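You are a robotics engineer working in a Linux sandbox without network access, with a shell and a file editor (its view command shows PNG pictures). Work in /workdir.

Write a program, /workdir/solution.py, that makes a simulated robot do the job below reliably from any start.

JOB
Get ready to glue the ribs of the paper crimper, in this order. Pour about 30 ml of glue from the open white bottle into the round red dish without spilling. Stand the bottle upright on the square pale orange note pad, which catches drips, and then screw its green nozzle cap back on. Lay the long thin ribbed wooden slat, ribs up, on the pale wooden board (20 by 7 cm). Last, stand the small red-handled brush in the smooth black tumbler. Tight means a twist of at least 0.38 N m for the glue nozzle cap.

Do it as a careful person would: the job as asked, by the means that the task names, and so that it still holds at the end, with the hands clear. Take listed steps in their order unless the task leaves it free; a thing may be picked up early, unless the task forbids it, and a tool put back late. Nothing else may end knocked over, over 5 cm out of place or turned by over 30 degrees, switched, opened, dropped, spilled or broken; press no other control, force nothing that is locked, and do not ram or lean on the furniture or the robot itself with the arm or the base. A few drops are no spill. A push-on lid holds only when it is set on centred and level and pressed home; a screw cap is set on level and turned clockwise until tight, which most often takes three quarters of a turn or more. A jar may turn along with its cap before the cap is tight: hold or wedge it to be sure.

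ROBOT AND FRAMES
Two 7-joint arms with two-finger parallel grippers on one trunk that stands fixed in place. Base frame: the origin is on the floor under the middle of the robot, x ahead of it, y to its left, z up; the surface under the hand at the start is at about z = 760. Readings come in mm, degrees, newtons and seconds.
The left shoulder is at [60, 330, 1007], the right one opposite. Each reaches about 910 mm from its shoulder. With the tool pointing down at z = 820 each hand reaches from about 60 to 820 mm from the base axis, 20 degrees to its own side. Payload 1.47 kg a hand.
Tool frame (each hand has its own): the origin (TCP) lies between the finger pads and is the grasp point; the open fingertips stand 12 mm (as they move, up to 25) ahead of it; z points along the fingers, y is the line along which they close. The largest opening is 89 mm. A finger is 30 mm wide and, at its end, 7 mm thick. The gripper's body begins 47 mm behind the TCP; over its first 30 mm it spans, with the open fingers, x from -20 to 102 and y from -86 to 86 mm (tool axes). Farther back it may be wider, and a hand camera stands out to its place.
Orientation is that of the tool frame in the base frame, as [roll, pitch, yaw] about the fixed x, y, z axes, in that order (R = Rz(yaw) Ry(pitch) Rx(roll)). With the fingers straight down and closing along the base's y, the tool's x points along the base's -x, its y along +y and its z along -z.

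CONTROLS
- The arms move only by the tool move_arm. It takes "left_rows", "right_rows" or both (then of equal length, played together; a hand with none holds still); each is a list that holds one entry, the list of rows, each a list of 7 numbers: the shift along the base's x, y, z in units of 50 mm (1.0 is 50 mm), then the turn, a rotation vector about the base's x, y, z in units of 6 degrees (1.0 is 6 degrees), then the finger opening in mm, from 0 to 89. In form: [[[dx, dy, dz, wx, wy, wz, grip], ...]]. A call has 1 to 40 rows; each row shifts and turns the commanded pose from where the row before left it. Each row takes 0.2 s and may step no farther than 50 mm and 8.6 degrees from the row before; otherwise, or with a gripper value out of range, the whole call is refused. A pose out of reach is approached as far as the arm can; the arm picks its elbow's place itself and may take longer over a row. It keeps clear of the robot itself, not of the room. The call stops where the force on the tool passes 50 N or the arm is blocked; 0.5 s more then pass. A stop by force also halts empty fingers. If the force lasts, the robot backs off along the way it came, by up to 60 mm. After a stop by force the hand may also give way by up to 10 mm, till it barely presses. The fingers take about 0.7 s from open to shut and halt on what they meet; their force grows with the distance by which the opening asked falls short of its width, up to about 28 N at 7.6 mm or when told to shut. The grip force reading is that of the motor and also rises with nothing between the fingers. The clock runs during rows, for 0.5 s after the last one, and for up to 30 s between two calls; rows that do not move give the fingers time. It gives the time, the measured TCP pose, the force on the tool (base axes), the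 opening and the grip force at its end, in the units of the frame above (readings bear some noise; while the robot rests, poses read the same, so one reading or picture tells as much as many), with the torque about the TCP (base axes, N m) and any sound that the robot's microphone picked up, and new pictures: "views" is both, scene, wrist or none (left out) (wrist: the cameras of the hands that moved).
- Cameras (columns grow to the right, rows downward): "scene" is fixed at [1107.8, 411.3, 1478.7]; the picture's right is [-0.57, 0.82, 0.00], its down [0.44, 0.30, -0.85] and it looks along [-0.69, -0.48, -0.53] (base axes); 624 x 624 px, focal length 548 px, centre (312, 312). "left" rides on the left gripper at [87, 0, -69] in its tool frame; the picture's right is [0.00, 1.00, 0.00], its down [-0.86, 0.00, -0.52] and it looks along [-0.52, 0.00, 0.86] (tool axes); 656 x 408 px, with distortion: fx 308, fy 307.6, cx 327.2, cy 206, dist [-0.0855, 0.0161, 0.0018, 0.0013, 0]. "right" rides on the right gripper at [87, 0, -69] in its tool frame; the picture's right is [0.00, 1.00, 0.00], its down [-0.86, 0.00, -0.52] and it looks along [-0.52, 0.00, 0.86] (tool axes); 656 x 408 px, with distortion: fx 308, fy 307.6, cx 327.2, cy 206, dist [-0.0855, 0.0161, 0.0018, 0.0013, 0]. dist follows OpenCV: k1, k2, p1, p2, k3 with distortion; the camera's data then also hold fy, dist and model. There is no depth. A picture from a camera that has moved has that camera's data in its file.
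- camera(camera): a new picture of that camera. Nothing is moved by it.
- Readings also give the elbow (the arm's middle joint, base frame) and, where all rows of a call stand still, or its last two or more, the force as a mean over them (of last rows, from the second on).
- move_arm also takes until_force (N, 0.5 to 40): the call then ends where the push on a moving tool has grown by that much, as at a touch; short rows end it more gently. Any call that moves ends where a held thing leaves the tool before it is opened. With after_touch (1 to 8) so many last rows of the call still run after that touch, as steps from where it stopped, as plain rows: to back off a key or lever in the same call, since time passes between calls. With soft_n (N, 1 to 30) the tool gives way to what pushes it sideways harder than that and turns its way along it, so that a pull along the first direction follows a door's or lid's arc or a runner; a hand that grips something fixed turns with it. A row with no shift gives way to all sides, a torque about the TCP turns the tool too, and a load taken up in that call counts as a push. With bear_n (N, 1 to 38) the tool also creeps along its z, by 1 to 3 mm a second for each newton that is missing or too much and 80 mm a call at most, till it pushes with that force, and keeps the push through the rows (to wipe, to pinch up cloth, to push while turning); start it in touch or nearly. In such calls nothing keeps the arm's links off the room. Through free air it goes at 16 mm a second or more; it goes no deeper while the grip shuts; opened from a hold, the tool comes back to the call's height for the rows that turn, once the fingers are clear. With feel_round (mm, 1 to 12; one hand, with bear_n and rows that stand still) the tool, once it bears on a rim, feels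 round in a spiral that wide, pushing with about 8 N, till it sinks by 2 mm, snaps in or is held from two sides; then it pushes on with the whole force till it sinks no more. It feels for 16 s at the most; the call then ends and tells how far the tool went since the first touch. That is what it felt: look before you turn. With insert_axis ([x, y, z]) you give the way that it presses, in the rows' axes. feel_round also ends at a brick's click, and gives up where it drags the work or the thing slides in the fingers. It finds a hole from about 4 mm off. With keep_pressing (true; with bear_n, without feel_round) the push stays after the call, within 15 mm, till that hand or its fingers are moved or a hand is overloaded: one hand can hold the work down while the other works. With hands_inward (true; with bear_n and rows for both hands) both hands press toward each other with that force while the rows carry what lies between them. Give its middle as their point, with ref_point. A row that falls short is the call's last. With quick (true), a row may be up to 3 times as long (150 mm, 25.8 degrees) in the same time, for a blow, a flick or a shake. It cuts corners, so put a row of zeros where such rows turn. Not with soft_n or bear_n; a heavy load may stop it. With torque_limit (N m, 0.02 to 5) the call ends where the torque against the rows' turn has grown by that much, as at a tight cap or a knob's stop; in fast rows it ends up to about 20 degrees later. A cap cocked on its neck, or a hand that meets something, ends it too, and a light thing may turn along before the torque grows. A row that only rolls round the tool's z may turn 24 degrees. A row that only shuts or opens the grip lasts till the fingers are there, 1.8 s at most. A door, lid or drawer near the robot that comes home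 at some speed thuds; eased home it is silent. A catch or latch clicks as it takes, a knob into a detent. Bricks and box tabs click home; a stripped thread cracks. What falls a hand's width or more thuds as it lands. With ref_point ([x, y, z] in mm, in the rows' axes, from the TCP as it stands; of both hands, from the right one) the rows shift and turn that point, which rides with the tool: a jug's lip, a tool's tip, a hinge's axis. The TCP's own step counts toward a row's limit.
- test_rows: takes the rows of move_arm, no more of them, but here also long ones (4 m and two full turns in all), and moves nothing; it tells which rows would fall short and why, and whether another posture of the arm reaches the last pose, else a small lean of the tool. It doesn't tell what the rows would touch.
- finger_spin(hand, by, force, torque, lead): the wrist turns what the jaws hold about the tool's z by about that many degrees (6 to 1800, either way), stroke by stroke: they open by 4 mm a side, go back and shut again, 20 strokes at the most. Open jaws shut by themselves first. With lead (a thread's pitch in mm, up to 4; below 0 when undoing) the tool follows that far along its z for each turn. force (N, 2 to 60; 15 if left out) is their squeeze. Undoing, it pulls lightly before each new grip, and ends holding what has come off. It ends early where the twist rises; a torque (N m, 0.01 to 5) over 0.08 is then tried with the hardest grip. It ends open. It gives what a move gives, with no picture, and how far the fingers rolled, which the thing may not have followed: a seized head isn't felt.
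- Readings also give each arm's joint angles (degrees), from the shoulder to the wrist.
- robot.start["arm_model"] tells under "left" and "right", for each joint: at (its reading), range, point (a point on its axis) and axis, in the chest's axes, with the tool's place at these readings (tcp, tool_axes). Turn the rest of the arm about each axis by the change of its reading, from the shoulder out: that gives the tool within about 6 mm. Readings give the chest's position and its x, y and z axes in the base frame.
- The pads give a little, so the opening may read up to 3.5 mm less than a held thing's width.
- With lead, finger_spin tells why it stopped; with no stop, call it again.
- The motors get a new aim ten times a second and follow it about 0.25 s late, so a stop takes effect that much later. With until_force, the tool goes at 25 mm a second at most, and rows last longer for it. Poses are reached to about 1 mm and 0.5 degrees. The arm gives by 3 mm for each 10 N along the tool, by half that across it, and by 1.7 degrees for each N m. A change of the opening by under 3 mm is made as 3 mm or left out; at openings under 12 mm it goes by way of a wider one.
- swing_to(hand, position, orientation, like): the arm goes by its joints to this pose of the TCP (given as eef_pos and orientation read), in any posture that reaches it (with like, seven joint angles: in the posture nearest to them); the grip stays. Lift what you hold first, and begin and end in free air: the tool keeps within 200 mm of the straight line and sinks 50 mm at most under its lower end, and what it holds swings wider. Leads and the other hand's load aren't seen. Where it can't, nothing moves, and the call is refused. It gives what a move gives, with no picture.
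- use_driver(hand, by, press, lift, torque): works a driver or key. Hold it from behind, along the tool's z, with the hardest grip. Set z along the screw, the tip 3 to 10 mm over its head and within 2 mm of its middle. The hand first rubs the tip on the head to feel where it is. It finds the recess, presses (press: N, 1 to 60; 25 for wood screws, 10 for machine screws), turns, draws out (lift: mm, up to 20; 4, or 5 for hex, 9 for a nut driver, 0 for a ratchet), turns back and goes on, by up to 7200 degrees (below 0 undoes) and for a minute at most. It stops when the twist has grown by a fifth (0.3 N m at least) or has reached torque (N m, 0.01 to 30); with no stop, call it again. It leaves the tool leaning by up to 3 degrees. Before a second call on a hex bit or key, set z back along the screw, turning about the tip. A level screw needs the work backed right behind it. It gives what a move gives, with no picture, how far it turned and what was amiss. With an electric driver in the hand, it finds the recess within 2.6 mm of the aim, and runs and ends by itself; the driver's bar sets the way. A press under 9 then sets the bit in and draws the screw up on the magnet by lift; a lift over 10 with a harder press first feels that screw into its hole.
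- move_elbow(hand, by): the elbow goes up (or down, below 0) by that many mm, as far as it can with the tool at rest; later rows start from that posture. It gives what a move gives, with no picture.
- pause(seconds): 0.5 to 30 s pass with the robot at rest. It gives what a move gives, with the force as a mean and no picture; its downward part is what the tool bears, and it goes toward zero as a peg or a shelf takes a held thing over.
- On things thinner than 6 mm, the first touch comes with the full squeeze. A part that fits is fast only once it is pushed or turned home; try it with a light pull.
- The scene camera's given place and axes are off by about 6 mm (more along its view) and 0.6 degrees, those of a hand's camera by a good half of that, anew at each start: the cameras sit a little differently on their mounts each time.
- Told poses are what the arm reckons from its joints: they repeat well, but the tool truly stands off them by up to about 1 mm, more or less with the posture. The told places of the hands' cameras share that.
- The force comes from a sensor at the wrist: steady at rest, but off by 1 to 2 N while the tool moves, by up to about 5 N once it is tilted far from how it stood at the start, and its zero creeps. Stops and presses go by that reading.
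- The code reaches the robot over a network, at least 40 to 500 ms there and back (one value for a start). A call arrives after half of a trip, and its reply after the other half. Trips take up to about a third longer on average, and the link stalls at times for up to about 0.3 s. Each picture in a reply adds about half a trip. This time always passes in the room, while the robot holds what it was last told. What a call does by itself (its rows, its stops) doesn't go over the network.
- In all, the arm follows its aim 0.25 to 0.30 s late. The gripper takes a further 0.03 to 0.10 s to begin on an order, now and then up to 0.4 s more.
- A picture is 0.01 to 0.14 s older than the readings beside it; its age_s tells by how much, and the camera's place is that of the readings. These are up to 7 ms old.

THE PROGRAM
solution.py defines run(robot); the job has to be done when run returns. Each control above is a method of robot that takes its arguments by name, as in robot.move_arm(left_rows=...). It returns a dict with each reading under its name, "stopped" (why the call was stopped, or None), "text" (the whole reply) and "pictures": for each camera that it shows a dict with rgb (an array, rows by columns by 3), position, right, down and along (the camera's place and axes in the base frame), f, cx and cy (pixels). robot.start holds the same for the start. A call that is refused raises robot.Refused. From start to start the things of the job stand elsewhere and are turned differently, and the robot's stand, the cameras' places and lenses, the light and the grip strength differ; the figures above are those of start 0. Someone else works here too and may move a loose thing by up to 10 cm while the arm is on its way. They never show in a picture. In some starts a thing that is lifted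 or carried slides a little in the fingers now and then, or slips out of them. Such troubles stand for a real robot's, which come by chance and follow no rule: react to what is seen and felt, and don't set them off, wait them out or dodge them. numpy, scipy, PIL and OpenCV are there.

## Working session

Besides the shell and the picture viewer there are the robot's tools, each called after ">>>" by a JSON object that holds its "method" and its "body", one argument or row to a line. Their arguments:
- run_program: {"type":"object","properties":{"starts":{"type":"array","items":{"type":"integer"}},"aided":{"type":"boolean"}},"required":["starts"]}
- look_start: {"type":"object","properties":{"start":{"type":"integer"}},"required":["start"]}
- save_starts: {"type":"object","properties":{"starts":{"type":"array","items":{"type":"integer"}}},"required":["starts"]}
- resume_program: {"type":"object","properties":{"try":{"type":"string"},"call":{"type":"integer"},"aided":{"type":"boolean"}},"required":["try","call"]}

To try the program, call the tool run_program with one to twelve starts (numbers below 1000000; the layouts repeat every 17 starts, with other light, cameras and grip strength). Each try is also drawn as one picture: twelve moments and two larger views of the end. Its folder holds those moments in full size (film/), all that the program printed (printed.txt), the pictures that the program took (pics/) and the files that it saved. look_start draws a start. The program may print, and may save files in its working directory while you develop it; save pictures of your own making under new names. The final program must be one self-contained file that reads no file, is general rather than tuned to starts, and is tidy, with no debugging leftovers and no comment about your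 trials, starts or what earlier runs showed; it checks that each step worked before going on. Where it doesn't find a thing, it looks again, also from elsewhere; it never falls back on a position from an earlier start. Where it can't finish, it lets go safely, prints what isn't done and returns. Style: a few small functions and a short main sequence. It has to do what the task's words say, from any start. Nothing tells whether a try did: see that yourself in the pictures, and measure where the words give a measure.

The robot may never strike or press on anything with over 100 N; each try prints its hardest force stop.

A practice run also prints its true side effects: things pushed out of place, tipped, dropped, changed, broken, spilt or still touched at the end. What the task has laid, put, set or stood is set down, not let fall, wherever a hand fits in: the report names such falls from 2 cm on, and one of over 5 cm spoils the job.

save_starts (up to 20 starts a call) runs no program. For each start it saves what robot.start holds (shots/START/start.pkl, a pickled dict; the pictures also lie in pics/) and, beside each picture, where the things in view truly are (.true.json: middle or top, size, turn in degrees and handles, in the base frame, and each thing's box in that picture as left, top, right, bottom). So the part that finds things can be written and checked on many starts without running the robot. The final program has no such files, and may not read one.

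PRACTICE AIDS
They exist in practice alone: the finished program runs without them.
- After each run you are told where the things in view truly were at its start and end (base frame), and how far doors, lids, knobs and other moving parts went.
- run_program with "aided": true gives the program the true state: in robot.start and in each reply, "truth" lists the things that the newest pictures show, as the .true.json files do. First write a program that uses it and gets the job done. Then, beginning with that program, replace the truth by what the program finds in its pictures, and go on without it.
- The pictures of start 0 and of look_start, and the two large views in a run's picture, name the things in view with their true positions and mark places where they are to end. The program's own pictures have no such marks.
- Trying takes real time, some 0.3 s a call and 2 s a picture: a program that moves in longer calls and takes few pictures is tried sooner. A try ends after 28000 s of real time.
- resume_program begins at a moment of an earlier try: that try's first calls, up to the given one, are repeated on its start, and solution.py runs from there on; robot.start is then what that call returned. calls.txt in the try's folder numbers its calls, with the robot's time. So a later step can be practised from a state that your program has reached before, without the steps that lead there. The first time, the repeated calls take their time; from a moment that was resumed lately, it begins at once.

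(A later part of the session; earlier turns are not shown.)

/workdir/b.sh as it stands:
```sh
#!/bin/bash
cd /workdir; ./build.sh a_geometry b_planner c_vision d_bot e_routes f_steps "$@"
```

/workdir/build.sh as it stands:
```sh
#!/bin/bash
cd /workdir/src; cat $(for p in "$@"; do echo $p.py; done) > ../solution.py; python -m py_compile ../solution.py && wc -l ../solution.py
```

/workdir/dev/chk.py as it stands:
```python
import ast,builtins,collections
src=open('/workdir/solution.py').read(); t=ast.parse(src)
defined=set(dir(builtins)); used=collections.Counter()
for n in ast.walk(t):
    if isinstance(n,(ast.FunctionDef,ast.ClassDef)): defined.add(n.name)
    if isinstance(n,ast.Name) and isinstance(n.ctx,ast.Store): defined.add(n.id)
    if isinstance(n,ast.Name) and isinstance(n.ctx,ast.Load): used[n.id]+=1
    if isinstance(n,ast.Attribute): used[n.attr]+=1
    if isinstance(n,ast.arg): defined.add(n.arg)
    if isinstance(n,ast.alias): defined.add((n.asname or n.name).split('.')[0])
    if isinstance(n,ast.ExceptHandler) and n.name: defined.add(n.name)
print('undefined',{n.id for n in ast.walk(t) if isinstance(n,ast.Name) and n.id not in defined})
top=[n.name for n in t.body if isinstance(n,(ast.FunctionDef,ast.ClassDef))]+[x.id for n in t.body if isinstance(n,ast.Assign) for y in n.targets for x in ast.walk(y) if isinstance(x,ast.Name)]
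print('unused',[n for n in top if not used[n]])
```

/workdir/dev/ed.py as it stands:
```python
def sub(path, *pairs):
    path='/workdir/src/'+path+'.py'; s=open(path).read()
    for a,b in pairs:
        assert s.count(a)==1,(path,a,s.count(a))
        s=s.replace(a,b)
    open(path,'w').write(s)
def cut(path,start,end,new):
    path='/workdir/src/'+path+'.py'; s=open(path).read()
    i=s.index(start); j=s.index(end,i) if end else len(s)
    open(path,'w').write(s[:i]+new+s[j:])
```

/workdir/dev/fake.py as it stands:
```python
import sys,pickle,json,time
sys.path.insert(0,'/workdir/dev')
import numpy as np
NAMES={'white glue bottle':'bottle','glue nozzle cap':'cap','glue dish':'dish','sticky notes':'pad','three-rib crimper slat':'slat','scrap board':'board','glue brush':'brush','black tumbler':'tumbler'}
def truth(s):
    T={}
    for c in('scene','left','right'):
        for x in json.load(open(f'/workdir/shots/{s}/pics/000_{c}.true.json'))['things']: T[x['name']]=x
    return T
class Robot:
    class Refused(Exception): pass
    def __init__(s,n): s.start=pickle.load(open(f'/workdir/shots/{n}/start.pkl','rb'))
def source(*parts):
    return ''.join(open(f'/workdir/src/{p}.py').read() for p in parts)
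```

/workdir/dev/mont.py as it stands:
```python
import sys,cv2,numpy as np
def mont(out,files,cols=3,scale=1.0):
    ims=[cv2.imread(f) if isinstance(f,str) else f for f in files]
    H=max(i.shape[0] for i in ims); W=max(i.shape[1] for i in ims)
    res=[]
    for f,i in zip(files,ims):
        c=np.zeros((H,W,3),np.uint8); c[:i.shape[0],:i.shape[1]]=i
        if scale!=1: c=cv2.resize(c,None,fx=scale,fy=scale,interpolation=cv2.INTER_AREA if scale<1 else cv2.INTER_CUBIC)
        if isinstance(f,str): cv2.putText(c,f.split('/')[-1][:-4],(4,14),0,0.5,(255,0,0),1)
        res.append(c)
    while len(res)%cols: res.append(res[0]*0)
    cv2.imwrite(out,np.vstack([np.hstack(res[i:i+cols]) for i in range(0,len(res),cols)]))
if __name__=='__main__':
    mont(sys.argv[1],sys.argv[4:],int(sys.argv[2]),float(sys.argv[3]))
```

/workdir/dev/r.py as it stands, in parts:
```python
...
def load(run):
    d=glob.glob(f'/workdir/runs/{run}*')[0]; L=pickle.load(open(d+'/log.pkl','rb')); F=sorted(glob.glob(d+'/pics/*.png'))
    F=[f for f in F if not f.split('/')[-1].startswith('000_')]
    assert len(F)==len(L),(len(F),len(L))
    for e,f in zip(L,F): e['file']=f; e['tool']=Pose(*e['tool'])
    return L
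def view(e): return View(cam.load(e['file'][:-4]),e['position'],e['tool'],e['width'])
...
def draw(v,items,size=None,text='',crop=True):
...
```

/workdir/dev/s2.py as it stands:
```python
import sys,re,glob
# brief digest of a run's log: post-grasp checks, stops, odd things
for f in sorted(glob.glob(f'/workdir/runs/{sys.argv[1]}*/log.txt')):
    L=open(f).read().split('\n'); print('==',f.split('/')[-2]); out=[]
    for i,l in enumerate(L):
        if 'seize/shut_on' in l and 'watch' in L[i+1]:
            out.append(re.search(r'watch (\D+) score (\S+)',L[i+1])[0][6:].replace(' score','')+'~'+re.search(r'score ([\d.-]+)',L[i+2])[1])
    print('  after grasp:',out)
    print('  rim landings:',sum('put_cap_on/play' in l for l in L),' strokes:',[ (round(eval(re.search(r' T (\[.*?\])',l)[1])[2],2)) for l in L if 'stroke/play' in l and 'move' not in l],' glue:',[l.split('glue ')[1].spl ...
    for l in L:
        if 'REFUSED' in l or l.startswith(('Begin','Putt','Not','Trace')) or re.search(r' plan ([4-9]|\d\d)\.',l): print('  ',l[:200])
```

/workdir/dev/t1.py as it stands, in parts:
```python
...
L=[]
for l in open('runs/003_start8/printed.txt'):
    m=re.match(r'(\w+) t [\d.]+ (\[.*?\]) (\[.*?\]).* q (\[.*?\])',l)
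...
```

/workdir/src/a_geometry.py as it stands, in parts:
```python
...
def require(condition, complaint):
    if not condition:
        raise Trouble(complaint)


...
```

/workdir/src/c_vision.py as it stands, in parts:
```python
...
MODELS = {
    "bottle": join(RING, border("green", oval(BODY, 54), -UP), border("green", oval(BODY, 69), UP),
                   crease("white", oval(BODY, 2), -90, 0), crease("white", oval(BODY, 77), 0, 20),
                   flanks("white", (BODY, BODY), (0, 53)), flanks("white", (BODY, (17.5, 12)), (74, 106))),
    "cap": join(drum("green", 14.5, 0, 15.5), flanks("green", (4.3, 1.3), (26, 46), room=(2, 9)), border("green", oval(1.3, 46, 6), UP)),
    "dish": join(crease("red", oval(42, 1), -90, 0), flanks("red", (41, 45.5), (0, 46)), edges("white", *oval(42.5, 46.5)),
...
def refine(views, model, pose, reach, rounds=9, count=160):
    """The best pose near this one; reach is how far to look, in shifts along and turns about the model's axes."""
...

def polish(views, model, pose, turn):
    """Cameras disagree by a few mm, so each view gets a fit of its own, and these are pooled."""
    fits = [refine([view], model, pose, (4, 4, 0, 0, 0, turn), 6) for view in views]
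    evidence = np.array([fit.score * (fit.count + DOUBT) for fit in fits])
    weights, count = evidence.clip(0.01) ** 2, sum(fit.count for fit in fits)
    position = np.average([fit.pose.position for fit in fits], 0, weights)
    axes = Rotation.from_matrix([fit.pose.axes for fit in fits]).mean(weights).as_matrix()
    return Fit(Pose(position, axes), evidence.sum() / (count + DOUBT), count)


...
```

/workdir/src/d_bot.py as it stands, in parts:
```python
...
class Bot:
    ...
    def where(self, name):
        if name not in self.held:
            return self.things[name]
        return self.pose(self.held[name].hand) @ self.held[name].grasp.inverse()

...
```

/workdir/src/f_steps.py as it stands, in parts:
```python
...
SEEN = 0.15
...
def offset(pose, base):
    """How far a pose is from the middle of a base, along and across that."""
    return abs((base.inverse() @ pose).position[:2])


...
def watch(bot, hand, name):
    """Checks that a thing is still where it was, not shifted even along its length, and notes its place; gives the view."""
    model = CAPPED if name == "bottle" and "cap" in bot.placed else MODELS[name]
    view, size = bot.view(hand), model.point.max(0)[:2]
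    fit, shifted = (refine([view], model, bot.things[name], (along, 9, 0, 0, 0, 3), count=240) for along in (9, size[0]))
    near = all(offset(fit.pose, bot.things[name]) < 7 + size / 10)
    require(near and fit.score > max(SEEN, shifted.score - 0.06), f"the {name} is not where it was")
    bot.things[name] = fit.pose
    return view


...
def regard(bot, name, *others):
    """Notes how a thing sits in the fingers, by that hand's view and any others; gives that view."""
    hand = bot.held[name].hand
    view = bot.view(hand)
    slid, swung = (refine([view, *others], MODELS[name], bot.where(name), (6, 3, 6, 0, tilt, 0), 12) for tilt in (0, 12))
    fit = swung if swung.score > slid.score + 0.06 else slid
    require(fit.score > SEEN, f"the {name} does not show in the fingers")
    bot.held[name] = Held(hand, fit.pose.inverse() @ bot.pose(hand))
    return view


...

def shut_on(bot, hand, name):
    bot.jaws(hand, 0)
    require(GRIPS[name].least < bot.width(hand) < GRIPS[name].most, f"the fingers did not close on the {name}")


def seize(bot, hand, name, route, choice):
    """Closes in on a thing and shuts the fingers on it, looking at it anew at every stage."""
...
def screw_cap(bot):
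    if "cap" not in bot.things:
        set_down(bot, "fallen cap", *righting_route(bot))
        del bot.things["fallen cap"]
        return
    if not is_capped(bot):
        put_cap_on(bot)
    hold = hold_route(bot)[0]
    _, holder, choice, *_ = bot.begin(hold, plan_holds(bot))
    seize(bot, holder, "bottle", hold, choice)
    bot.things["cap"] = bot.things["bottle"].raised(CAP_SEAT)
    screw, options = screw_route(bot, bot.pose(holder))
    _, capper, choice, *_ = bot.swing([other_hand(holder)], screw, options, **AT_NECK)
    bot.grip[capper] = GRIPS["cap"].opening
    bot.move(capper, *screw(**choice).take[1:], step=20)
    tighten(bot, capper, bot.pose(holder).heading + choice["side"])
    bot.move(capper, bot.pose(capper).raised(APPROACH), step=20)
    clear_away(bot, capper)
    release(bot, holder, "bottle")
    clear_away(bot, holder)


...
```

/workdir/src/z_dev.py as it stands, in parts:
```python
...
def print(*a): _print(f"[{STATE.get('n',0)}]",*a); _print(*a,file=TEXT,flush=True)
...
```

>>> {"method": "run_program", "body": {
  "starts": [230,232,233,234],
  "aided": true
}}

```text
start 230: the program ran to its end; ended at 504 s after 303 calls; force stops 0; side effects: none; picture: runs/040_start230/film.png
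truly, at the start (base frame, mm): white glue bottle middle [533.0, -19.0, 823.0], turned -30.0 degrees; glue dish middle [432.0, 323.0, 783.0], turned -102.0 degrees; sticky notes middle [262.0, -58.0, 765.0], turned 132.0 degrees; three-rib crimper slat middle [677.0, -117.0, 762.0], turned -84.0 degrees; scrap board middle [505.0, -159.0, 766.0], turned 5.0 degrees; glue brush middle [318.0, -360.0, 765.0], turned -8.0 degrees; black tumbler middle [557.0, 105.0, 823.0], turned 133.0 degrees; glue nozzle cap middle [410.0, -50.0, 783.0], turned 90.0 degrees; stapler arm middle [535.0, 272.0, 801.0], turned to -0.0 degrees (shut 0.0, open 9.0)
truly, at the end (base frame, mm): white glue bottle middle [264.0, -59.0, 833.0], turned -124.0 degrees; glue dish middle [432.0, 323.0, 783.0], turned -102.0 degrees; sticky notes middle [262.0, -58.0, 765.0], turned 132.0 degrees; three-rib crimper slat middle [507.0, -158.0, 774.0], turned 5.0 degrees; scrap board middle [505.0, -159.0, 766.0], turned 5.0 degrees; glue brush middle [554.0, 122.0, 848.0], turned 102.0 degrees; black tumbler middle [557.0, 105.0, 823.0], turned 133.0 degrees; glue stick cap middle [430.0, 480.0, 842.0], turned 90.0 degrees; glue stick middle [430.0, 480.0, 804.0], turned 90.0 degrees; bone folder middle [340.0, 530.0, 763.0], turned 90.0 degrees; finished prop bag middle [500.0, -600.0, 783.0]; yardstick middle [270.0, 650.0, 761.0], turned 90.0 degrees; spring clamp arm middle [382.0, 699.0, 773.0], turned to -0.0 degrees (shut 0.0, open 36.0); spring clamp middle [413.0, 695.0, 773.0], turned 90.0 degrees; stapler arm middle [535.0, 272.0, 801.0], turned to -0.0 degrees (shut 0.0, open 9.0); stapler middle [535.0, 270.0, 776.0], turned 98.0 degrees
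truly, parts that move: stapler arm turns from 0 (shut) to 9 (open) degrees: -0 at the start, -0 to -0 on the way, -0 at the end; binder clip handle turns from 0 (shut) to 42 (open) degrees: -0 at the start, -0 to -0 on the way, -0 at the end; binder clip handle turns from 0 (shut) to 42 (open) degrees: -0 at the start, -0 to -0 on the way, -0 at the end; left glasses arm turns from 0 (shut) to 72 (open) degrees: 0 at the start, 0 to 0 on the way, 0 at the end; spring clamp arm turns from 0 (shut) to 36 (open) degrees: -0 at the start, -0 to -0 on the way, -0 at the end; binder clip handle turns from 0 (shut) to 42 (open) degrees: -0 at the start, -0 to -0 on the way, -0 at the end
[303] Done, with about 31 ml of glue in the dish.

start 232: the program ran to its end; ended at 763 s after 422 calls; force stops 0; side effects: none; picture: runs/040_start232/film.png
truly, at the start (base frame, mm): white glue bottle middle [756.0, -6.0, 823.0], turned 85.0 degrees; glue dish middle [428.0, 214.0, 783.0], turned -169.0 degrees; sticky notes middle [407.0, -134.0, 765.0], turned -56.0 degrees; three-rib crimper slat middle [672.0, -131.0, 762.0], turned -99.0 degrees; scrap board middle [546.0, -136.0, 766.0], turned 105.0 degrees; glue brush middle [423.0, -313.0, 765.0], turned 164.0 degrees; black tumbler middle [775.0, 176.0, 823.0], turned 111.0 degrees; glue nozzle cap middle [460.0, -50.0, 783.0], turned 90.0 degrees
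truly, at the end (base frame, mm): white glue bottle middle [407.0, -138.0, 833.0], turned 116.0 degrees; glue dish middle [428.0, 214.0, 783.0], turned -169.0 degrees; sticky notes middle [407.0, -134.0, 765.0], turned -56.0 degrees; three-rib crimper slat middle [541.0, -131.0, 774.0], turned -74.0 degrees; scrap board middle [541.0, -134.0, 766.0], turned 105.0 degrees; glue brush middle [775.0, 158.0, 847.0], turned -83.0 degrees; black tumbler middle [775.0, 176.0, 823.0], turned 111.0 degrees; glue stick cap middle [480.0, 480.0, 842.0], turned 90.0 degrees; glue stick middle [480.0, 480.0, 804.0], turned 90.0 degrees; bone folder middle [390.0, 530.0, 763.0], turned 90.0 degrees; yardstick middle [320.0, 650.0, 761.0], turned 90.0 degrees; spring clamp arm middle [432.0, 699.0, 773.0], turned to -0.0 degrees (shut 0.0, open 36.0); finished prop bag middle [550.0, -600.0, 783.0]; spring clamp middle [463.0, 695.0, 773.0], turned 90.0 degrees; glue nozzle cap middle [407.0, -138.0, 907.0], turned -173.0 degrees
truly, parts that move: stapler arm turns from 0 (shut) to 9 (open) degrees: -0 at the start, -0 to -0 on the way, -0 at the end; binder clip handle turns from 0 (shut) to 42 (open) degrees: -0 at the start, -0 to -0 on the way, -0 at the end; binder clip handle turns from 0 (shut) to 42 (open) degrees: -0 at the start, -0 to -0 on the way, -0 at the end; spring clamp arm turns from 0 (shut) to 36 (open) degrees: -0 at the start, -0 to -0 on the way, -0 at the end; binder clip handle turns from 0 (shut) to 42 (open) degrees: -0 at the start, -0 to -0 on the way, -0 at the end; left glasses arm turns from 0 (shut) to 72 (open) degrees: 0 at the start, 0 to 0 on the way, 0 at the end; right glasses arm turns from 0 (shut) to 72 (open) degrees: 0 at the start,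 0 to 0 on the way, 0 at the end
[276] Beginning again: the brush is not where it was.
[315] Beginning again: the brush is not where it was.
[349] Beginning again: the brush is not where it was.
[422] Done, with about 32 ml of glue in the dish.

start 233: the program ran to its end; ended at 719 s after 382 calls; force stops 0; side effects: none; picture: runs/040_start233/film.png
truly, at the start (base frame, mm): white glue bottle middle [522.0, -167.0, 823.0], turned -150.0 degrees; glue dish middle [411.0, 86.0, 783.0], turned 173.0 degrees; sticky notes middle [265.0, 144.0, 765.0], turned -94.0 degrees; three-rib crimper slat middle [634.0, -108.0, 762.0], turned -88.0 degrees; scrap board middle [542.0, -325.0, 766.0], turned -77.0 degrees; glue brush middle [334.0, -158.0, 765.0], turned -79.0 degrees; black tumbler middle [566.0, 114.0, 823.0], turned -65.0 degrees; glue nozzle cap middle [410.0, -50.0, 783.0], turned 90.0 degrees; stapler arm middle [535.0, 272.0, 801.0], turned to -0.0 degrees (shut 0.0, open 9.0); stapler middle [535.0, 270.0, 776.0], turned 98.0 degrees
truly, at the end (base frame, mm): white glue bottle middle [263.0, 145.0, 833.0], turned -118.0 degrees; glue dish middle [411.0, 86.0, 783.0], turned 173.0 degrees; sticky notes middle [265.0, 144.0, 765.0], turned -94.0 degrees; three-rib crimper slat middle [541.0, -326.0, 774.0], turned -77.0 degrees; scrap board middle [542.0, -325.0, 766.0], turned -77.0 degrees; glue brush middle [549.0, 114.0, 847.0], turned -171.0 degrees; black tumbler middle [566.0, 114.0, 823.0], turned -65.0 degrees; glue stick cap middle [430.0, 480.0, 842.0], turned 90.0 degrees; glue stick middle [430.0, 480.0, 804.0], turned 90.0 degrees; bone folder middle [340.0, 530.0, 763.0], turned 90.0 degrees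; finished prop bag middle [500.0, -600.0, 783.0]; yardstick middle [270.0, 650.0, 761.0], turned 90.0 degrees; spring clamp arm middle [382.0, 699.0, 773.0], turned to -0.0 degrees (shut 0.0, open 36.0); spring clamp middle [413.0, 695.0, 773.0], turned 90.0 degrees; glue nozzle cap middle [263.0, 145.0, 907.0], turned -168.0 degrees; stapler arm middle [535.0, 272.0, 801.0], turned to -0.0 degrees (shut 0.0, open 9.0)
truly, parts that move: stapler arm turns from 0 (shut) to 9 (open) degrees: -0 at the start, -0 to -0 on the way, -0 at the end; binder clip handle turns from 0 (shut) to 42 (open) degrees: -0 at the start, -0 to -0 on the way, -0 at the end; binder clip handle turns from 0 (shut) to 42 (open) degrees: -0 at the start, -0 to -0 on the way, -0 at the end; spring clamp arm turns from 0 (shut) to 36 (open) degrees: -0 at the start, -0 to -0 on the way, -0 at the end; left glasses arm turns from 0 (shut) to 72 (open) degrees: 0 at the start, 0 to 0 on the way, 0 at the end; binder clip handle turns from 0 (shut) to 42 (open) degrees: -0 at the start, -0 to -0 on the way, -0 at the end
[29] Beginning again: the bottle is not where it was.
[269] Beginning again: the slat is not where it was.
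[382] Done, with about 31 ml of glue in the dish.

start 234: the program ran to its end; ended at 762 s after 373 calls; force stops 0; side effects: none; picture: runs/040_start234/film.png
truly, at the start (base frame, mm): white glue bottle middle [304.0, -15.0, 823.0], turned 128.0 degrees; glue dish middle [416.0, 204.0, 783.0], turned 39.0 degrees; sticky notes middle [400.0, 50.0, 765.0], turned 90.0 degrees; three-rib crimper slat middle [668.0, -140.0, 762.0], turned 84.0 degrees; scrap board middle [541.0, -76.0, 766.0], turned -119.0 degrees; glue brush middle [403.0, -375.0, 765.0], turned -25.0 degrees; black tumbler middle [709.0, 72.0, 823.0], turned -21.0 degrees; glue nozzle cap middle [410.0, -50.0, 783.0], turned 90.0 degrees
truly, at the end (base frame, mm): white glue bottle middle [405.0, 50.0, 833.0], turned 120.0 degrees; glue dish middle [416.0, 204.0, 783.0], turned 39.0 degrees; sticky notes middle [400.0, 50.0, 765.0], turned 90.0 degrees; three-rib crimper slat middle [541.0, -73.0, 774.0], turned 61.0 degrees; scrap board middle [542.0, -76.0, 766.0], turned -119.0 degrees; glue brush middle [694.0, 83.0, 847.0], turned 152.0 degrees; black tumbler middle [709.0, 72.0, 823.0], turned -21.0 degrees; glue stick cap middle [430.0, 480.0, 842.0], turned 90.0 degrees; glue stick middle [430.0, 480.0, 804.0], turned 90.0 degrees; bone folder middle [340.0, 530.0, 763.0], turned 90.0 degrees; finished prop bag middle [500.0, -600.0, 783.0]; yardstick middle [270.0, 650.0, 761.0], turned 90.0 degrees; spring clamp arm middle [382.0, 699.0, 773.0], turned to -0.0 degrees (shut 0.0, open 36.0); spring clamp middle [413.0, 695.0, 773.0], turned 90.0 degrees; stapler arm middle [535.0, 272.0, 801.0], turned to -0.0 degrees (shut 0.0, open 9.0); stapler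 middle [535.0, 270.0, 776.0], turned 98.0 degrees
truly, parts that move: stapler arm turns from 0 (shut) to 9 (open) degrees: -0 at the start, -0 to -0 on the way, -0 at the end; binder clip handle turns from 0 (shut) to 42 (open) degrees: -0 at the start, -0 to -0 on the way, -0 at the end; binder clip handle turns from 0 (shut) to 42 (open) degrees: -0 at the start, -0 to -0 on the way, -0 at the end; binder clip handle turns from 0 (shut) to 42 (open) degrees: -0 at the start, -0 to -0 on the way, -0 at the end; spring clamp arm turns from 0 (shut) to 36 (open) degrees: -0 at the start, -0 to -0 on the way, -0 at the end
[29] Beginning again: the bottle is not where it was.
[260] Beginning again: the slat slipped out of the fingers.
[373] Done, with about 31 ml of glue in the dish.
```

```bash
cd /workdir; python dev/s2.py 040 | grep -v plan_holds; for r in 232 233 234; do echo == $r; grep -B3 "^Beginning" runs/040_start$r/log.txt | cut -c1-200; done; cd dev; export OMP_NUM_THREADS=1 OPENBLAS_NUM_THREADS=1; cat > w14.py <<'E'
from r import *
ims=[]
for a in sys.argv[1:]:
    run,ns=a.split(':')
    for e in load(run):
        if str(e['n']) in ns.split(',') and e['fits']:
            name,prior,fit,score,count=e['fits'][0]
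            ims.append(draw(view(e),[(MODELS[name],fit)],330,f"{run[-3:]} {e['n']} {name} {score:.2f}"))
mont('/workdir/my/m.png',ims,4,1)
E
python w14.py 040_start232:276,315,349 040_start233:29,269 040_start234:29 039_start227:29 039_start223:29
```

```text
== 040_start230
  after grasp: ['bottle 0.18/29~0.18', 'cap 0.45/24~0.45', 'bottle 0.41/77~0.41', 'slat 0.67/55~0.67', 'brush 0.41/30~0.41']
  rim landings: 1  strokes: [0.02, 0.03, -0.23, -0.24]  glue: ['24.5', '24.5', '26.3', '29.0', '31.8']
   [ 18 t=  23.1] pour_glue/take/swing plan 4.8 left {'side': 180, 'skew': 15, 'pitch': 35, 'spout': -60, 'stand': -80} [-36.0, 81.0, 114.0, 142.0, -121.0, 99.0, 88.0]
== 040_start232
  after grasp: ['bottle 0.25/25~0.24', 'cap 0.47/24~0.47', 'bottle 0.44/78~0.44', 'slat 0.65/54~0.66', 'brush 0.44/22~0.52', 'brush 0.43/20~0.52', 'brush 0.44/22~0.44']
  rim landings: 1  strokes: [0.01, 0.01, -0.06, -0.24]  glue: ['26.3', '27.2', '25.4', '30.8', '32.7']
   Beginning again: the brush is not where it was.
   Beginning again: the brush is not where it was.
   Beginning again: the brush is not where it was.
== 040_start233
  after grasp: ['bottle 0.03/28~0.06', 'bottle 0.26/26~0.26', 'cap 0.47/24~0.46', 'bottle 0.39/72~0.39', 'slat 0.69/57~0.68', 'brush 0.44/30~0.44']
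  rim landings: 1  strokes: [0.03, 0.03, -0.27, 0.02]  glue: ['24.5', '27.2', '29.0', '28.1', '31.8']
   Beginning again: the bottle is not where it was.
   Beginning again: the slat is not where it was.
== 040_start234
  after grasp: ['bottle 0.07/33~0.11', 'bottle 0.30/31~0.28', 'cap 0.37/22~0.37', 'bottle 0.40/78~0.40', 'slat 0.59/54~0.59', 'slat 0.63/52~0.61', 'brush 0.43/23~0.43']
  rim landings: 1  strokes: [0.03, 0.02, -0.34, -0.08]  glue: ['24.0', '25.4', '26.8', '29.9', '30.8']
   Beginning again: the bottle is not where it was.
   [260 t= 522.8] REFUSED lay_slat/set_down/move/play the slat slipped out of the fingers
   Beginning again: the slat slipped out of the fingers.
== 232
[275 t= 475.4] stand_brush/take/seize/shut_on/jaws right [378.1, -299.4, 787.3] [180.0, -10.0, -17.3] F [0.4, 1.0, 2.1] T [-0.02, 0.02, 0.01] w 14.0 
[276 t= 475.4] stand_brush/take/seize/watch brush score 0.44/22 moved [-0.7, 0.7, 0.0] [0.0, 0.0, 1.0] err [-1.2, -2.3, 0.0] yaw 0 tilt 0/0
[276 t= 475.4] stand_brush/take/seize/watch brush score 0.52/23 moved [0.3, 0.0, 0.0] [0.0, 0.0, -1.0] err [-2.0, -1.4, 0.0] yaw -1 tilt 0/0
Beginning again: the brush is not where it was.
--
[314 t= 554.3] stand_brush/take/seize/shut_on/jaws right [378.8, -298.7, 787.6] [-179.9, -10.3, -18.1] F [-0.6, -0.1, 2.8] T [-0.1, -0.02, -0.02] w 14.0 
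[315 t= 554.3] stand_brush/take/seize/watch brush score 0.43/20 moved [-1.2, 1.1, 0.0] [0.0, 0.0, 1.0] err [-0.5, -2.4, 0.0] yaw 1 tilt 0/0
[315 t= 554.3] stand_brush/take/seize/watch brush score 0.52/23 moved [0.1, 0.2, 0.0] [0.0, 0.0, -0.0] err [-1.5, -1.1, 0.0] yaw -0 tilt 0/0
Beginning again: the brush is not where it was.
--
[347 t= 623.4] stand_brush/take/seize/watch brush score 0.53/23 moved [-0.7, 0.6, 0.0] [0.0, 0.0, -0.0] err [-0.8, -0.2, -0.0] yaw -1 tilt 0/0
[349 t= 625.0] stand_brush/take/seize/watch brush score 0.20/25 moved [8.3, -12.7, 0.0] [0.0, 0.0, 2.0] err [43.1, -16.4, -0.0] yaw 1 tilt 0/0
[349 t= 625.0] stand_brush/take/seize/watch brush score 0.58/30 moved [49.5, -12.1, 0.0] [0.0, 0.0, 0.0] err [3.9, -3.9, -0.0] yaw -1 tilt 0/0
Beginning again: the brush is not where it was.
== 233
[ 28 t=  72.2] pour_glue/take/seize/shut_on/jaws left [522.3, -166.9, 815.8] [-179.9, -55.1, 24.9] F [-0.7, -1.3, 0.8] T [0.06, 0.05, 0.06] w 39.6 
[ 29 t=  72.2] pour_glue/take/seize/watch bottle score 0.03/28 moved [3.1, 0.4, 0.0] [0.0, 0.0, -1.0] err [2.5, 1.9, -0.0] yaw -1 tilt 0/0
[ 29 t=  72.2] pour_glue/take/seize/watch bottle score 0.06/33 moved [5.8, -0.8, 0.0] [0.0, 0.0, 1.0] err [5.5, 2.1, -0.0] yaw 1 tilt 0/0
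Beginning again: the bottle is not where it was.
--
[267 t= 490.2] lay_slat/set_down/take/seize/watch slat score 0.74/67 moved [-0.8, 0.6, 0.0] [0.0, 0.0, 0.0] err [-0.0, -0.0, 0.5] yaw 0 tilt 0/0
[269 t= 491.9] lay_slat/set_down/take/seize/watch slat score 0.50/67 moved [-6.0, 4.7, 0.0] [0.0, 0.0, 0.0] err [-3.5, 83.8, 0.5] yaw 0 tilt 0/0
[269 t= 491.9] lay_slat/set_down/take/seize/watch slat score 0.72/63 moved [-89.5, 4.7, 0.0] [0.0, 0.0, 0.0] err [-0.4, 0.3, 0.5] yaw 0 tilt 0/0
Beginning again: the slat is not where it was.
== 234
[ 28 t=  72.7] pour_glue/take/seize/shut_on/jaws left [304.0, -15.2, 815.0] [179.8, -55.3, -62.3] F [0.5, 0.2, -0.2] T [-0.07, -0.03, -0.01] w 39.2 
[ 29 t=  72.7] pour_glue/take/seize/watch bottle score 0.07/33 moved [-2.5, 0.7, 0.0] [0.0, 0.0, -2.0] err [2.7, -2.9, 0.0] yaw -6 tilt 0/0
[ 29 t=  72.7] pour_glue/take/seize/watch bottle score 0.11/33 moved [-4.3, 1.2, 0.0] [0.0, 0.0, -2.0] err [3.2, -4.7, 0.0] yaw -6 tilt 0/0
Beginning again: the bottle is not where it was.
--
[258 t= 518.4] lay_slat/set_down/take/seize/watch slat score 0.59/54 moved [-1.6, -0.1, 0.0] [0.0, 0.0, 0.0] err [-1.1, -4.4, 0.5] yaw 0 tilt 0/0
[258 t= 518.4] lay_slat/set_down/take/seize/watch slat score 0.59/52 moved [-2.3, -0.2, 0.0] [0.0, 0.0, 0.0] err [-1.0, -5.1, 0.5] yaw 0 tilt 0/0
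[260 t= 522.8] REFUSED lay_slat/set_down/move/play the slat slipped out of the fingers
Beginning again: the slat slipped out of the fingers.
```

View /workdir/my/m.png

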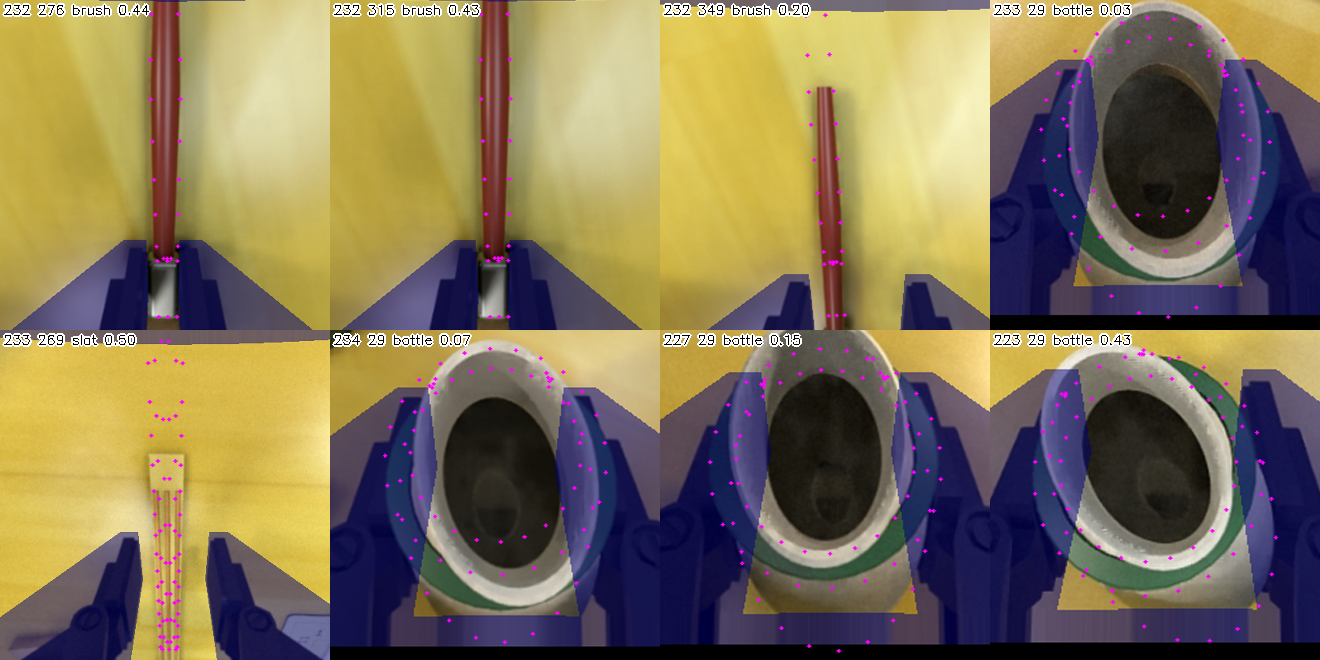

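```bash
cd /workdir/dev; python - <<'E'
from ed import *
sub('f_steps',
('''    fit, shifted = (refine([view], model, bot.things[name], (along, 9, 0, 0, 0, 3), count=240) for along in (9, size[0]))
    near = all(offset(fit.pose, bot.things[name]) < 7 + size / 10)
    require(near and fit.score > max(SEEN, shifted.score - 0.06), f"the {name} is not where it was")
''','''    fit = likelier(*(refine([view], model, bot.things[name], (along, 9, 0, 0, 0, 3), count=240) for along in (9, size[0])))
    require(fit.score > SEEN and all(offset(fit.pose, bot.things[name]) < 7 + size / 10), f"the {name} is not where it was")
'''),
('''    slid, swung = (refine([view, *others], MODELS[name], bot.where(name), (6, 3, 6, 0, tilt, 0), 12) for tilt in (0, 12))
    fit = swung if swung.score > slid.score + 0.06 else slid
''','''    fit = likelier(*(refine([view, *others], MODELS[name], bot.where(name), (6, 3, 6, 0, tilt, 0), 12) for tilt in (0, 12)))
'''),
('''    shut_on(bot, hand, name)
    watch(bot, hand, name)
''','''    shut_on(bot, hand, name)
    if grip.flat:
        watch(bot, hand, name)
'''),
('''    seize(bot, holder, "bottle", hold, choice)
''','''    seize(bot, holder, "bottle", hold, choice)
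    watch(bot, holder, "bottle")
'''))
sub('c_vision',
('''def polish(views''','''def likelier(narrow, wide):
    """Of two fits, the one from the wider search only if it is clearly better."""
    return wide if wide.score > narrow.score + 0.06 else narrow


def polish(views'''))
E
cd ..; ./b.sh z_dev; python dev/chk.py
```

```text
1433 ../solution.py
undefined set()
unused []
```

>>> {"method": "run_program", "body": {
  "starts": [235,237,226,228],
  "aided": true
}}

```text
start 235: the program ran to its end; ended at 629 s after 353 calls; force stops 0; side effects: none; picture: runs/041_start235/film.png
truly, at the start (base frame, mm): white glue bottle middle [593.0, -48.0, 823.0], turned 74.0 degrees; glue dish middle [410.0, 331.0, 783.0], turned -155.0 degrees; sticky notes middle [349.0, 40.0, 765.0], turned -31.0 degrees; three-rib crimper slat middle [669.0, -172.0, 762.0], turned -100.0 degrees; scrap board middle [581.0, -327.0, 766.0], turned -86.0 degrees; glue brush middle [350.0, -214.0, 765.0], turned -165.0 degrees; black tumbler middle [651.0, 127.0, 823.0], turned -93.0 degrees; glue nozzle cap middle [410.0, -50.0, 783.0], turned 90.0 degrees; stapler arm middle [535.0, 272.0, 801.0], turned to -0.0 degrees (shut 0.0, open 9.0); stapler middle [535.0, 270.0, 776.0], turned 98.0 degrees
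truly, at the end (base frame, mm): white glue bottle middle [356.0, 41.0, 833.0], turned 20.0 degrees; glue dish middle [410.0, 331.0, 783.0], turned -155.0 degrees; sticky notes middle [350.0, 41.0, 765.0], turned -31.0 degrees; three-rib crimper slat middle [582.0, -326.0, 774.0], turned -87.0 degrees; scrap board middle [581.0, -327.0, 766.0], turned -86.0 degrees; glue brush middle [647.0, 123.0, 842.0], turned -117.0 degrees; black tumbler middle [651.0, 127.0, 823.0], turned -93.0 degrees; glue stick cap middle [430.0, 480.0, 842.0], turned 90.0 degrees; glue stick middle [430.0, 480.0, 804.0], turned 90.0 degrees; bone folder middle [340.0, 530.0, 763.0], turned 90.0 degrees; finished prop bag middle [500.0, -600.0, 783.0]; yardstick middle [270.0, 650.0, 761.0], turned 90.0 degrees; spring clamp arm middle [382.0, 699.0, 773.0], turned to -0.0 degrees (shut 0.0, open 36.0); spring clamp middle [413.0, 695.0, 773.0], turned 90.0 degrees; stapler arm middle [535.0, 272.0, 801.0], turned to -0.0 degrees (shut 0.0, open 9.0); stapler middle [535.0, 270.0, 776.0], turned 98.0 degrees
truly, parts that move: stapler arm turns from 0 (shut) to 9 (open) degrees: -0 at the start, -0 to -0 on the way, -0 at the end; binder clip handle turns from 0 (shut) to 42 (open) degrees: -0 at the start, -0 to -0 on the way, -0 at the end; binder clip handle turns from 0 (shut) to 42 (open) degrees: -0 at the start, -0 to -0 on the way, -0 at the end; left glasses arm turns from 0 (shut) to 72 (open) degrees: 0 at the start, 0 to 0 on the way, 0 at the end; spring clamp arm turns from 0 (shut) to 36 (open) degrees: -0 at the start, -0 to -0 on the way, -0 at the end; binder clip handle turns from 0 (shut) to 42 (open) degrees: -0 at the start, -0 to -0 on the way, -0 at the end
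[280] Beginning again: the brush slipped out of the fingers.
[353] Done, with about 31 ml of glue in the dish.

start 237: the program ran to its end; ended at 501 s after 308 calls; force stops 0; side effects: none; picture: runs/041_start237/film.png
truly, at the start (base frame, mm): white glue bottle middle [317.0, 163.0, 823.0], turned -121.0 degrees; glue dish middle [381.0, 357.0, 783.0], turned 130.0 degrees; sticky notes middle [442.0, 186.0, 765.0], turned -23.0 degrees; three-rib crimper slat middle [651.0, -223.0, 762.0], turned 99.0 degrees; scrap board middle [528.0, -243.0, 766.0], turned 109.0 degrees; glue brush middle [319.0, -283.0, 765.0], turned -76.0 degrees; black tumbler middle [578.0, 127.0, 823.0], turned -180.0 degrees; glue nozzle cap middle [410.0, 0.0, 783.0], turned 90.0 degrees; stapler arm middle [535.0, 322.0, 801.0], turned to -0.0 degrees (shut 0.0, open 9.0); stapler middle [535.0, 320.0, 776.0], turned 98.0 degrees
truly, at the end (base frame, mm): white glue bottle middle [441.0, 190.0, 833.0], turned -118.0 degrees; glue dish middle [381.0, 357.0, 783.0], turned 130.0 degrees; sticky notes middle [442.0, 186.0, 765.0], turned -23.0 degrees; three-rib crimper slat middle [528.0, -241.0, 774.0], turned 108.0 degrees; scrap board middle [528.0, -243.0, 766.0], turned 109.0 degrees; glue brush middle [596.0, 132.0, 847.0], turned 15.0 degrees; black tumbler middle [578.0, 127.0, 823.0], turned -180.0 degrees; glue stick cap middle [430.0, 530.0, 842.0], turned 90.0 degrees; glue stick middle [430.0, 530.0, 804.0], turned 90.0 degrees; bone folder middle [340.0, 580.0, 763.0], turned 90.0 degrees; finished prop bag middle [500.0, -550.0, 783.0]; glue nozzle cap middle [441.0, 190.0, 907.0], turned -165.0 degrees; yardstick middle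 [270.0, 700.0, 761.0], turned 90.0 degrees; stapler arm middle [535.0, 322.0, 801.0], turned to -0.0 degrees (shut 0.0, open 9.0); spring clamp arm middle [382.0, 749.0, 773.0], turned to -0.0 degrees (shut 0.0, open 36.0); spring clamp middle [412.0, 745.0, 773.0], turned 90.0 degrees
truly, parts that move: stapler arm turns from 0 (shut) to 9 (open) degrees: -0 at the start, -0 to -0 on the way, -0 at the end; binder clip handle turns from 0 (shut) to 42 (open) degrees: -0 at the start, -0 to -0 on the way, -0 at the end; binder clip handle turns from 0 (shut) to 42 (open) degrees: -0 at the start, -0 to -0 on the way, -0 at the end; spring clamp arm turns from 0 (shut) to 36 (open) degrees: -0 at the start, -0 to -0 on the way, -0 at the end; binder clip handle turns from 0 (shut) to 42 (open) degrees: -0 at the start, -0 to -0 on the way, -0 at the end; left glasses arm turns from 0 (shut) to 72 (open) degrees: 0 at the start, 0 to 0 on the way, 0 at the end
[308] Done, with about 32 ml of glue in the dish.

start 226: the program ran to its end; ended at 643 s after 305 calls; force stops 0; side effects: none; picture: runs/041_start226/film.png
truly, at the start (base frame, mm): white glue bottle middle [371.0, 104.0, 823.0], turned 94.0 degrees; glue dish middle [414.0, 291.0, 783.0], turned 158.0 degrees; sticky notes middle [458.0, 39.0, 765.0], turned 85.0 degrees; three-rib crimper slat middle [701.0, 38.0, 762.0], turned 90.0 degrees; scrap board middle [527.0, -140.0, 766.0], turned 85.0 degrees; glue brush middle [336.0, -236.0, 765.0], turned 68.0 degrees; black tumbler middle [634.0, -48.0, 823.0], turned -78.0 degrees; stapler arm middle [535.0, 272.0, 801.0], turned to -0.0 degrees (shut 0.0, open 9.0); glue nozzle cap middle [410.0, -50.0, 783.0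], turned 90.0 degrees; stapler middle [535.0, 270.0, 776.0], turned 98.0 degrees; glue stick cap middle [430.0, 480.0, 842.0], turned 90.0 degrees
truly, at the end (base frame, mm): white glue bottle middle [457.0, 38.0, 833.0], turned 56.0 degrees; glue dish middle [414.0, 291.0, 783.0], turned 158.0 degrees; sticky notes middle [458.0, 39.0, 765.0], turned 85.0 degrees; three-rib crimper slat middle [529.0, -141.0, 774.0], turned 85.0 degrees; scrap board middle [528.0, -140.0, 766.0], turned 85.0 degrees; glue brush middle [647.0, -35.0, 847.0], turned 37.0 degrees; black tumbler middle [634.0, -48.0, 823.0], turned -78.0 degrees; glue stick cap middle [430.0, 480.0, 842.0], turned 90.0 degrees; glue stick middle [430.0, 480.0, 804.0], turned 90.0 degrees; bone folder middle [340.0, 530.0, 763.0], turned 90.0 degrees; finished prop bag middle [500.0, -600.0, 783.0]; yardstick middle [270.0, 650.0, 761.0], turned 90.0 degrees; spring clamp arm middle [382.0, 699.0, 773.0], turned to -0.0 degrees (shut 0.0, open 36.0); spring clamp middle [413.0, 695.0, 773.0], turned 90.0 degrees; stapler arm middle [535.0, 272.0, 801.0], turned to -0.0 degrees (shut 0.0, open 9.0); stapler middle [535.0, 270.0, 776.0], turned 98.0 degrees
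truly, parts that move: stapler arm turns from 0 (shut) to 9 (open) degrees: -0 at the start, -0 to -0 on the way, -0 at the end; binder clip handle turns from 0 (shut) to 42 (open) degrees: -0 at the start, -0 to -0 on the way, -0 at the end; binder clip handle turns from 0 (shut) to 42 (open) degrees: -0 at the start, -0 to -0 on the way, -0 at the end; left glasses arm turns from 0 (shut) to 72 (open) degrees: 0 at the start, 0 to 0 on the way, 0 at the end; spring clamp arm turns from 0 (shut) to 36 (open) degrees: -0 at the start, -0 to -0 on the way, -0 at the end; binder clip handle turns from 0 (shut) to 42 (open) degrees: -0 at the start, -0 to -0 on the way, -0 at the end
[305] Done, with about 31 ml of glue in the dish.

start 228: the program ran to its end; ended at 539 s after 300 calls; force stops 0; side effects: none; picture: runs/041_start228/film.png
truly, at the start (base frame, mm): white glue bottle middle [572.0, 70.0, 823.0], turned 149.0 degrees; glue dish middle [370.0, 119.0, 783.0], turned -156.0 degrees; sticky notes middle [370.0, -70.0, 765.0], turned -21.0 degrees; three-rib crimper slat middle [785.0, -90.0, 763.0], turned -166.0 degrees; scrap board middle [594.0, -129.0, 766.0], turned -89.0 degrees; glue brush middle [423.0, -242.0, 765.0], turned 133.0 degrees; black tumbler middle [727.0, 94.0, 823.0], turned 51.0 degrees; glue nozzle cap middle [460.0, -50.0, 783.0], turned 90.0 degrees
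truly, at the end (base frame, mm): white glue bottle middle [373.0, -75.0, 833.0], turned 162.0 degrees; glue dish middle [370.0, 119.0, 783.0], turned -156.0 degrees; sticky notes middle [371.0, -70.0, 765.0], turned -21.0 degrees; three-rib crimper slat middle [593.0, -127.0, 774.0], turned 91.0 degrees; scrap board middle [594.0, -129.0, 766.0], turned -89.0 degrees; glue brush middle [728.0, 113.0, 847.0], turned 82.0 degrees; black tumbler middle [727.0, 94.0, 823.0], turned 51.0 degrees; glue stick cap middle [480.0, 480.0, 842.0], turned 90.0 degrees; glue stick middle [480.0, 480.0, 804.0], turned 90.0 degrees; bone folder middle [390.0, 530.0, 763.0], turned 90.0 degrees; yardstick middle [320.0, 650.0, 761.0], turned 90.0 degrees; spring clamp arm middle [432.0, 699.0, 773.0], turned to -0.0 degrees (shut 0.0, open 36.0); finished prop bag middle [550.0, -600.0, 783.0]; spring clamp middle [463.0, 695.0, 773.0], turned 90.0 degrees
truly, parts that move: stapler arm turns from 0 (shut) to 9 (open) degrees: -0 at the start, -0 to -0 on the way, -0 at the end; binder clip handle turns from 0 (shut) to 42 (open) degrees: -0 at the start, -0 to -0 on the way, -0 at the end; binder clip handle turns from 0 (shut) to 42 (open) degrees: -0 at the start, -0 to -0 on the way, -0 at the end; spring clamp arm turns from 0 (shut) to 36 (open) degrees: -0 at the start, -0 to -0 on the way, -0 at the end; binder clip handle turns from 0 (shut) to 42 (open) degrees: -0 at the start, -0 to -0 on the way, -0 at the end; left glasses arm turns from 0 (shut) to 72 (open) degrees: 0 at the start, 0 to 0 on the way, 0 at the end
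[300] Done, with about 31 ml of glue in the dish.
```

```bash
cd /workdir; grep -H "slipped" runs/*/log.txt | grep REFUSED | sed 's/runs\///; s/\/log.txt//' | cut -c1-150; grep -H "is not where" runs/*/printed.txt | sed 's/runs\///; s/\/printed.txt//; s/Beginning again: the//; s/is not where it was.//' | tr '\n' ';'; python - <<'E'
import pickle,glob
v=[]
for f in sorted(glob.glob('/workdir/shots/*/start.pkl'))[:1]:
    s=pickle.load(open(f,'rb')); print([k for k in s])
E
```

```text
017_start204:[222 t= 337.8] REFUSED lay_slat/move/play the slat slipped out of the fingers
017_start205:[358 t= 500.8] REFUSED stand_brush/move/play the brush slipped out of the fingers
027_start6:[ 66 t= 138.5] REFUSED lay_slat/move/play the slat slipped out of the fingers
027_start9:[ 32 t=  72.6] REFUSED turn_slat_over/move/play the upturned slat slipped out of the fingers
029_start208:[267 t= 373.3] REFUSED screw_cap/swing/begin the cap slipped out of the fingers
034_start209:[ 29 t=  75.4] REFUSED pour_glue/take/move/play the bottle slipped out of the fingers
034_start211:[232 t= 364.4] REFUSED lay_slat/set_down/take/move/play the slat slipped out of the fingers
034_start219:[241 t= 403.9] REFUSED lay_slat/set_down/move/play the slat slipped out of the fingers
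036_start211:[ 29 t=  65.1] REFUSED take/move/play the bottle slipped out of the fingers
037_start224:[262 t= 520.3] REFUSED stand_brush/take/move/play the brush slipped out of the fingers
040_start234:[260 t= 522.8] REFUSED lay_slat/set_down/move/play the slat slipped out of the fingers
041_start235:[280 t= 489.6] REFUSED stand_brush/take/move/play the brush slipped out of the fingers
008_start0:screw_cap: the cap is not where it was;012_start105: slat ;012_start105: slat ;012_start105: slat ;012_start105: slat ;012_start105: slat ;012_start105: slat ;012_start105: slat ;012_start105: slat ;012_start105: slat ;012_start105: slat ;012_start105: slat ;012_start105: slat ;012_start105: slat ;013_start105:[96]  cap ;013_start105:[135]  board ;013_start105:[161]  board ;013_start105:[194]  slat ;013_start106:[96]  cap ;013_start106:[133]  board ;013_start106:[155]  board ;013_start106:[200]  board ;013_start107:[116]  board ;013_start107:[152]  slat ;013_start107:[175]  slat ;013_start108:[66]  pad ;013_start108:[157]  bottle ;013_start109:[97]  cap ;013_start109:[136]  board ;013_start109:[156]  board ;013_start109:[176]  board ;013_start110:[116]  board ;013_start110:[138]  board ;013_start110:[183]  board ;016_start1:[26]  slat ;026_start2:[22]  upturned slat ;026_start6:[20]  upturned slat ;026_start9:[20]  upturned slat ;027_start6:[26]  upturned slat ;037_start222:[272]  brush ;037_start223:[274]  tumbler ;037_start223:[329]  tumbler ;037_start223:[351]  tumbler ;038_start221:[26]  brush ;038_start223:[75]  brush ;040_start232:[276]  brush ;040_start232:[315]  brush ;040_start232:[349]  brush ;040_start233:[29]  bottle ;040_start233:[269]  slat ;040_start234:[29]  bottle ;['stopped', 'text', 'time', 'left_eef_pos', 'left_orientation', 'left_contact_force', 'left_torque',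 'left_width', 'left_grip_force', 'left_joint angles', 'left_elbow', 'right_eef_pos', 'right_orientation', 'right_contact_force', 'right_torque', 'right_width', 'right_grip_force', 'right_joint angles', 'right_elbow', 'chest position', 'chest axes', 'pictures', 'arm_model']
```

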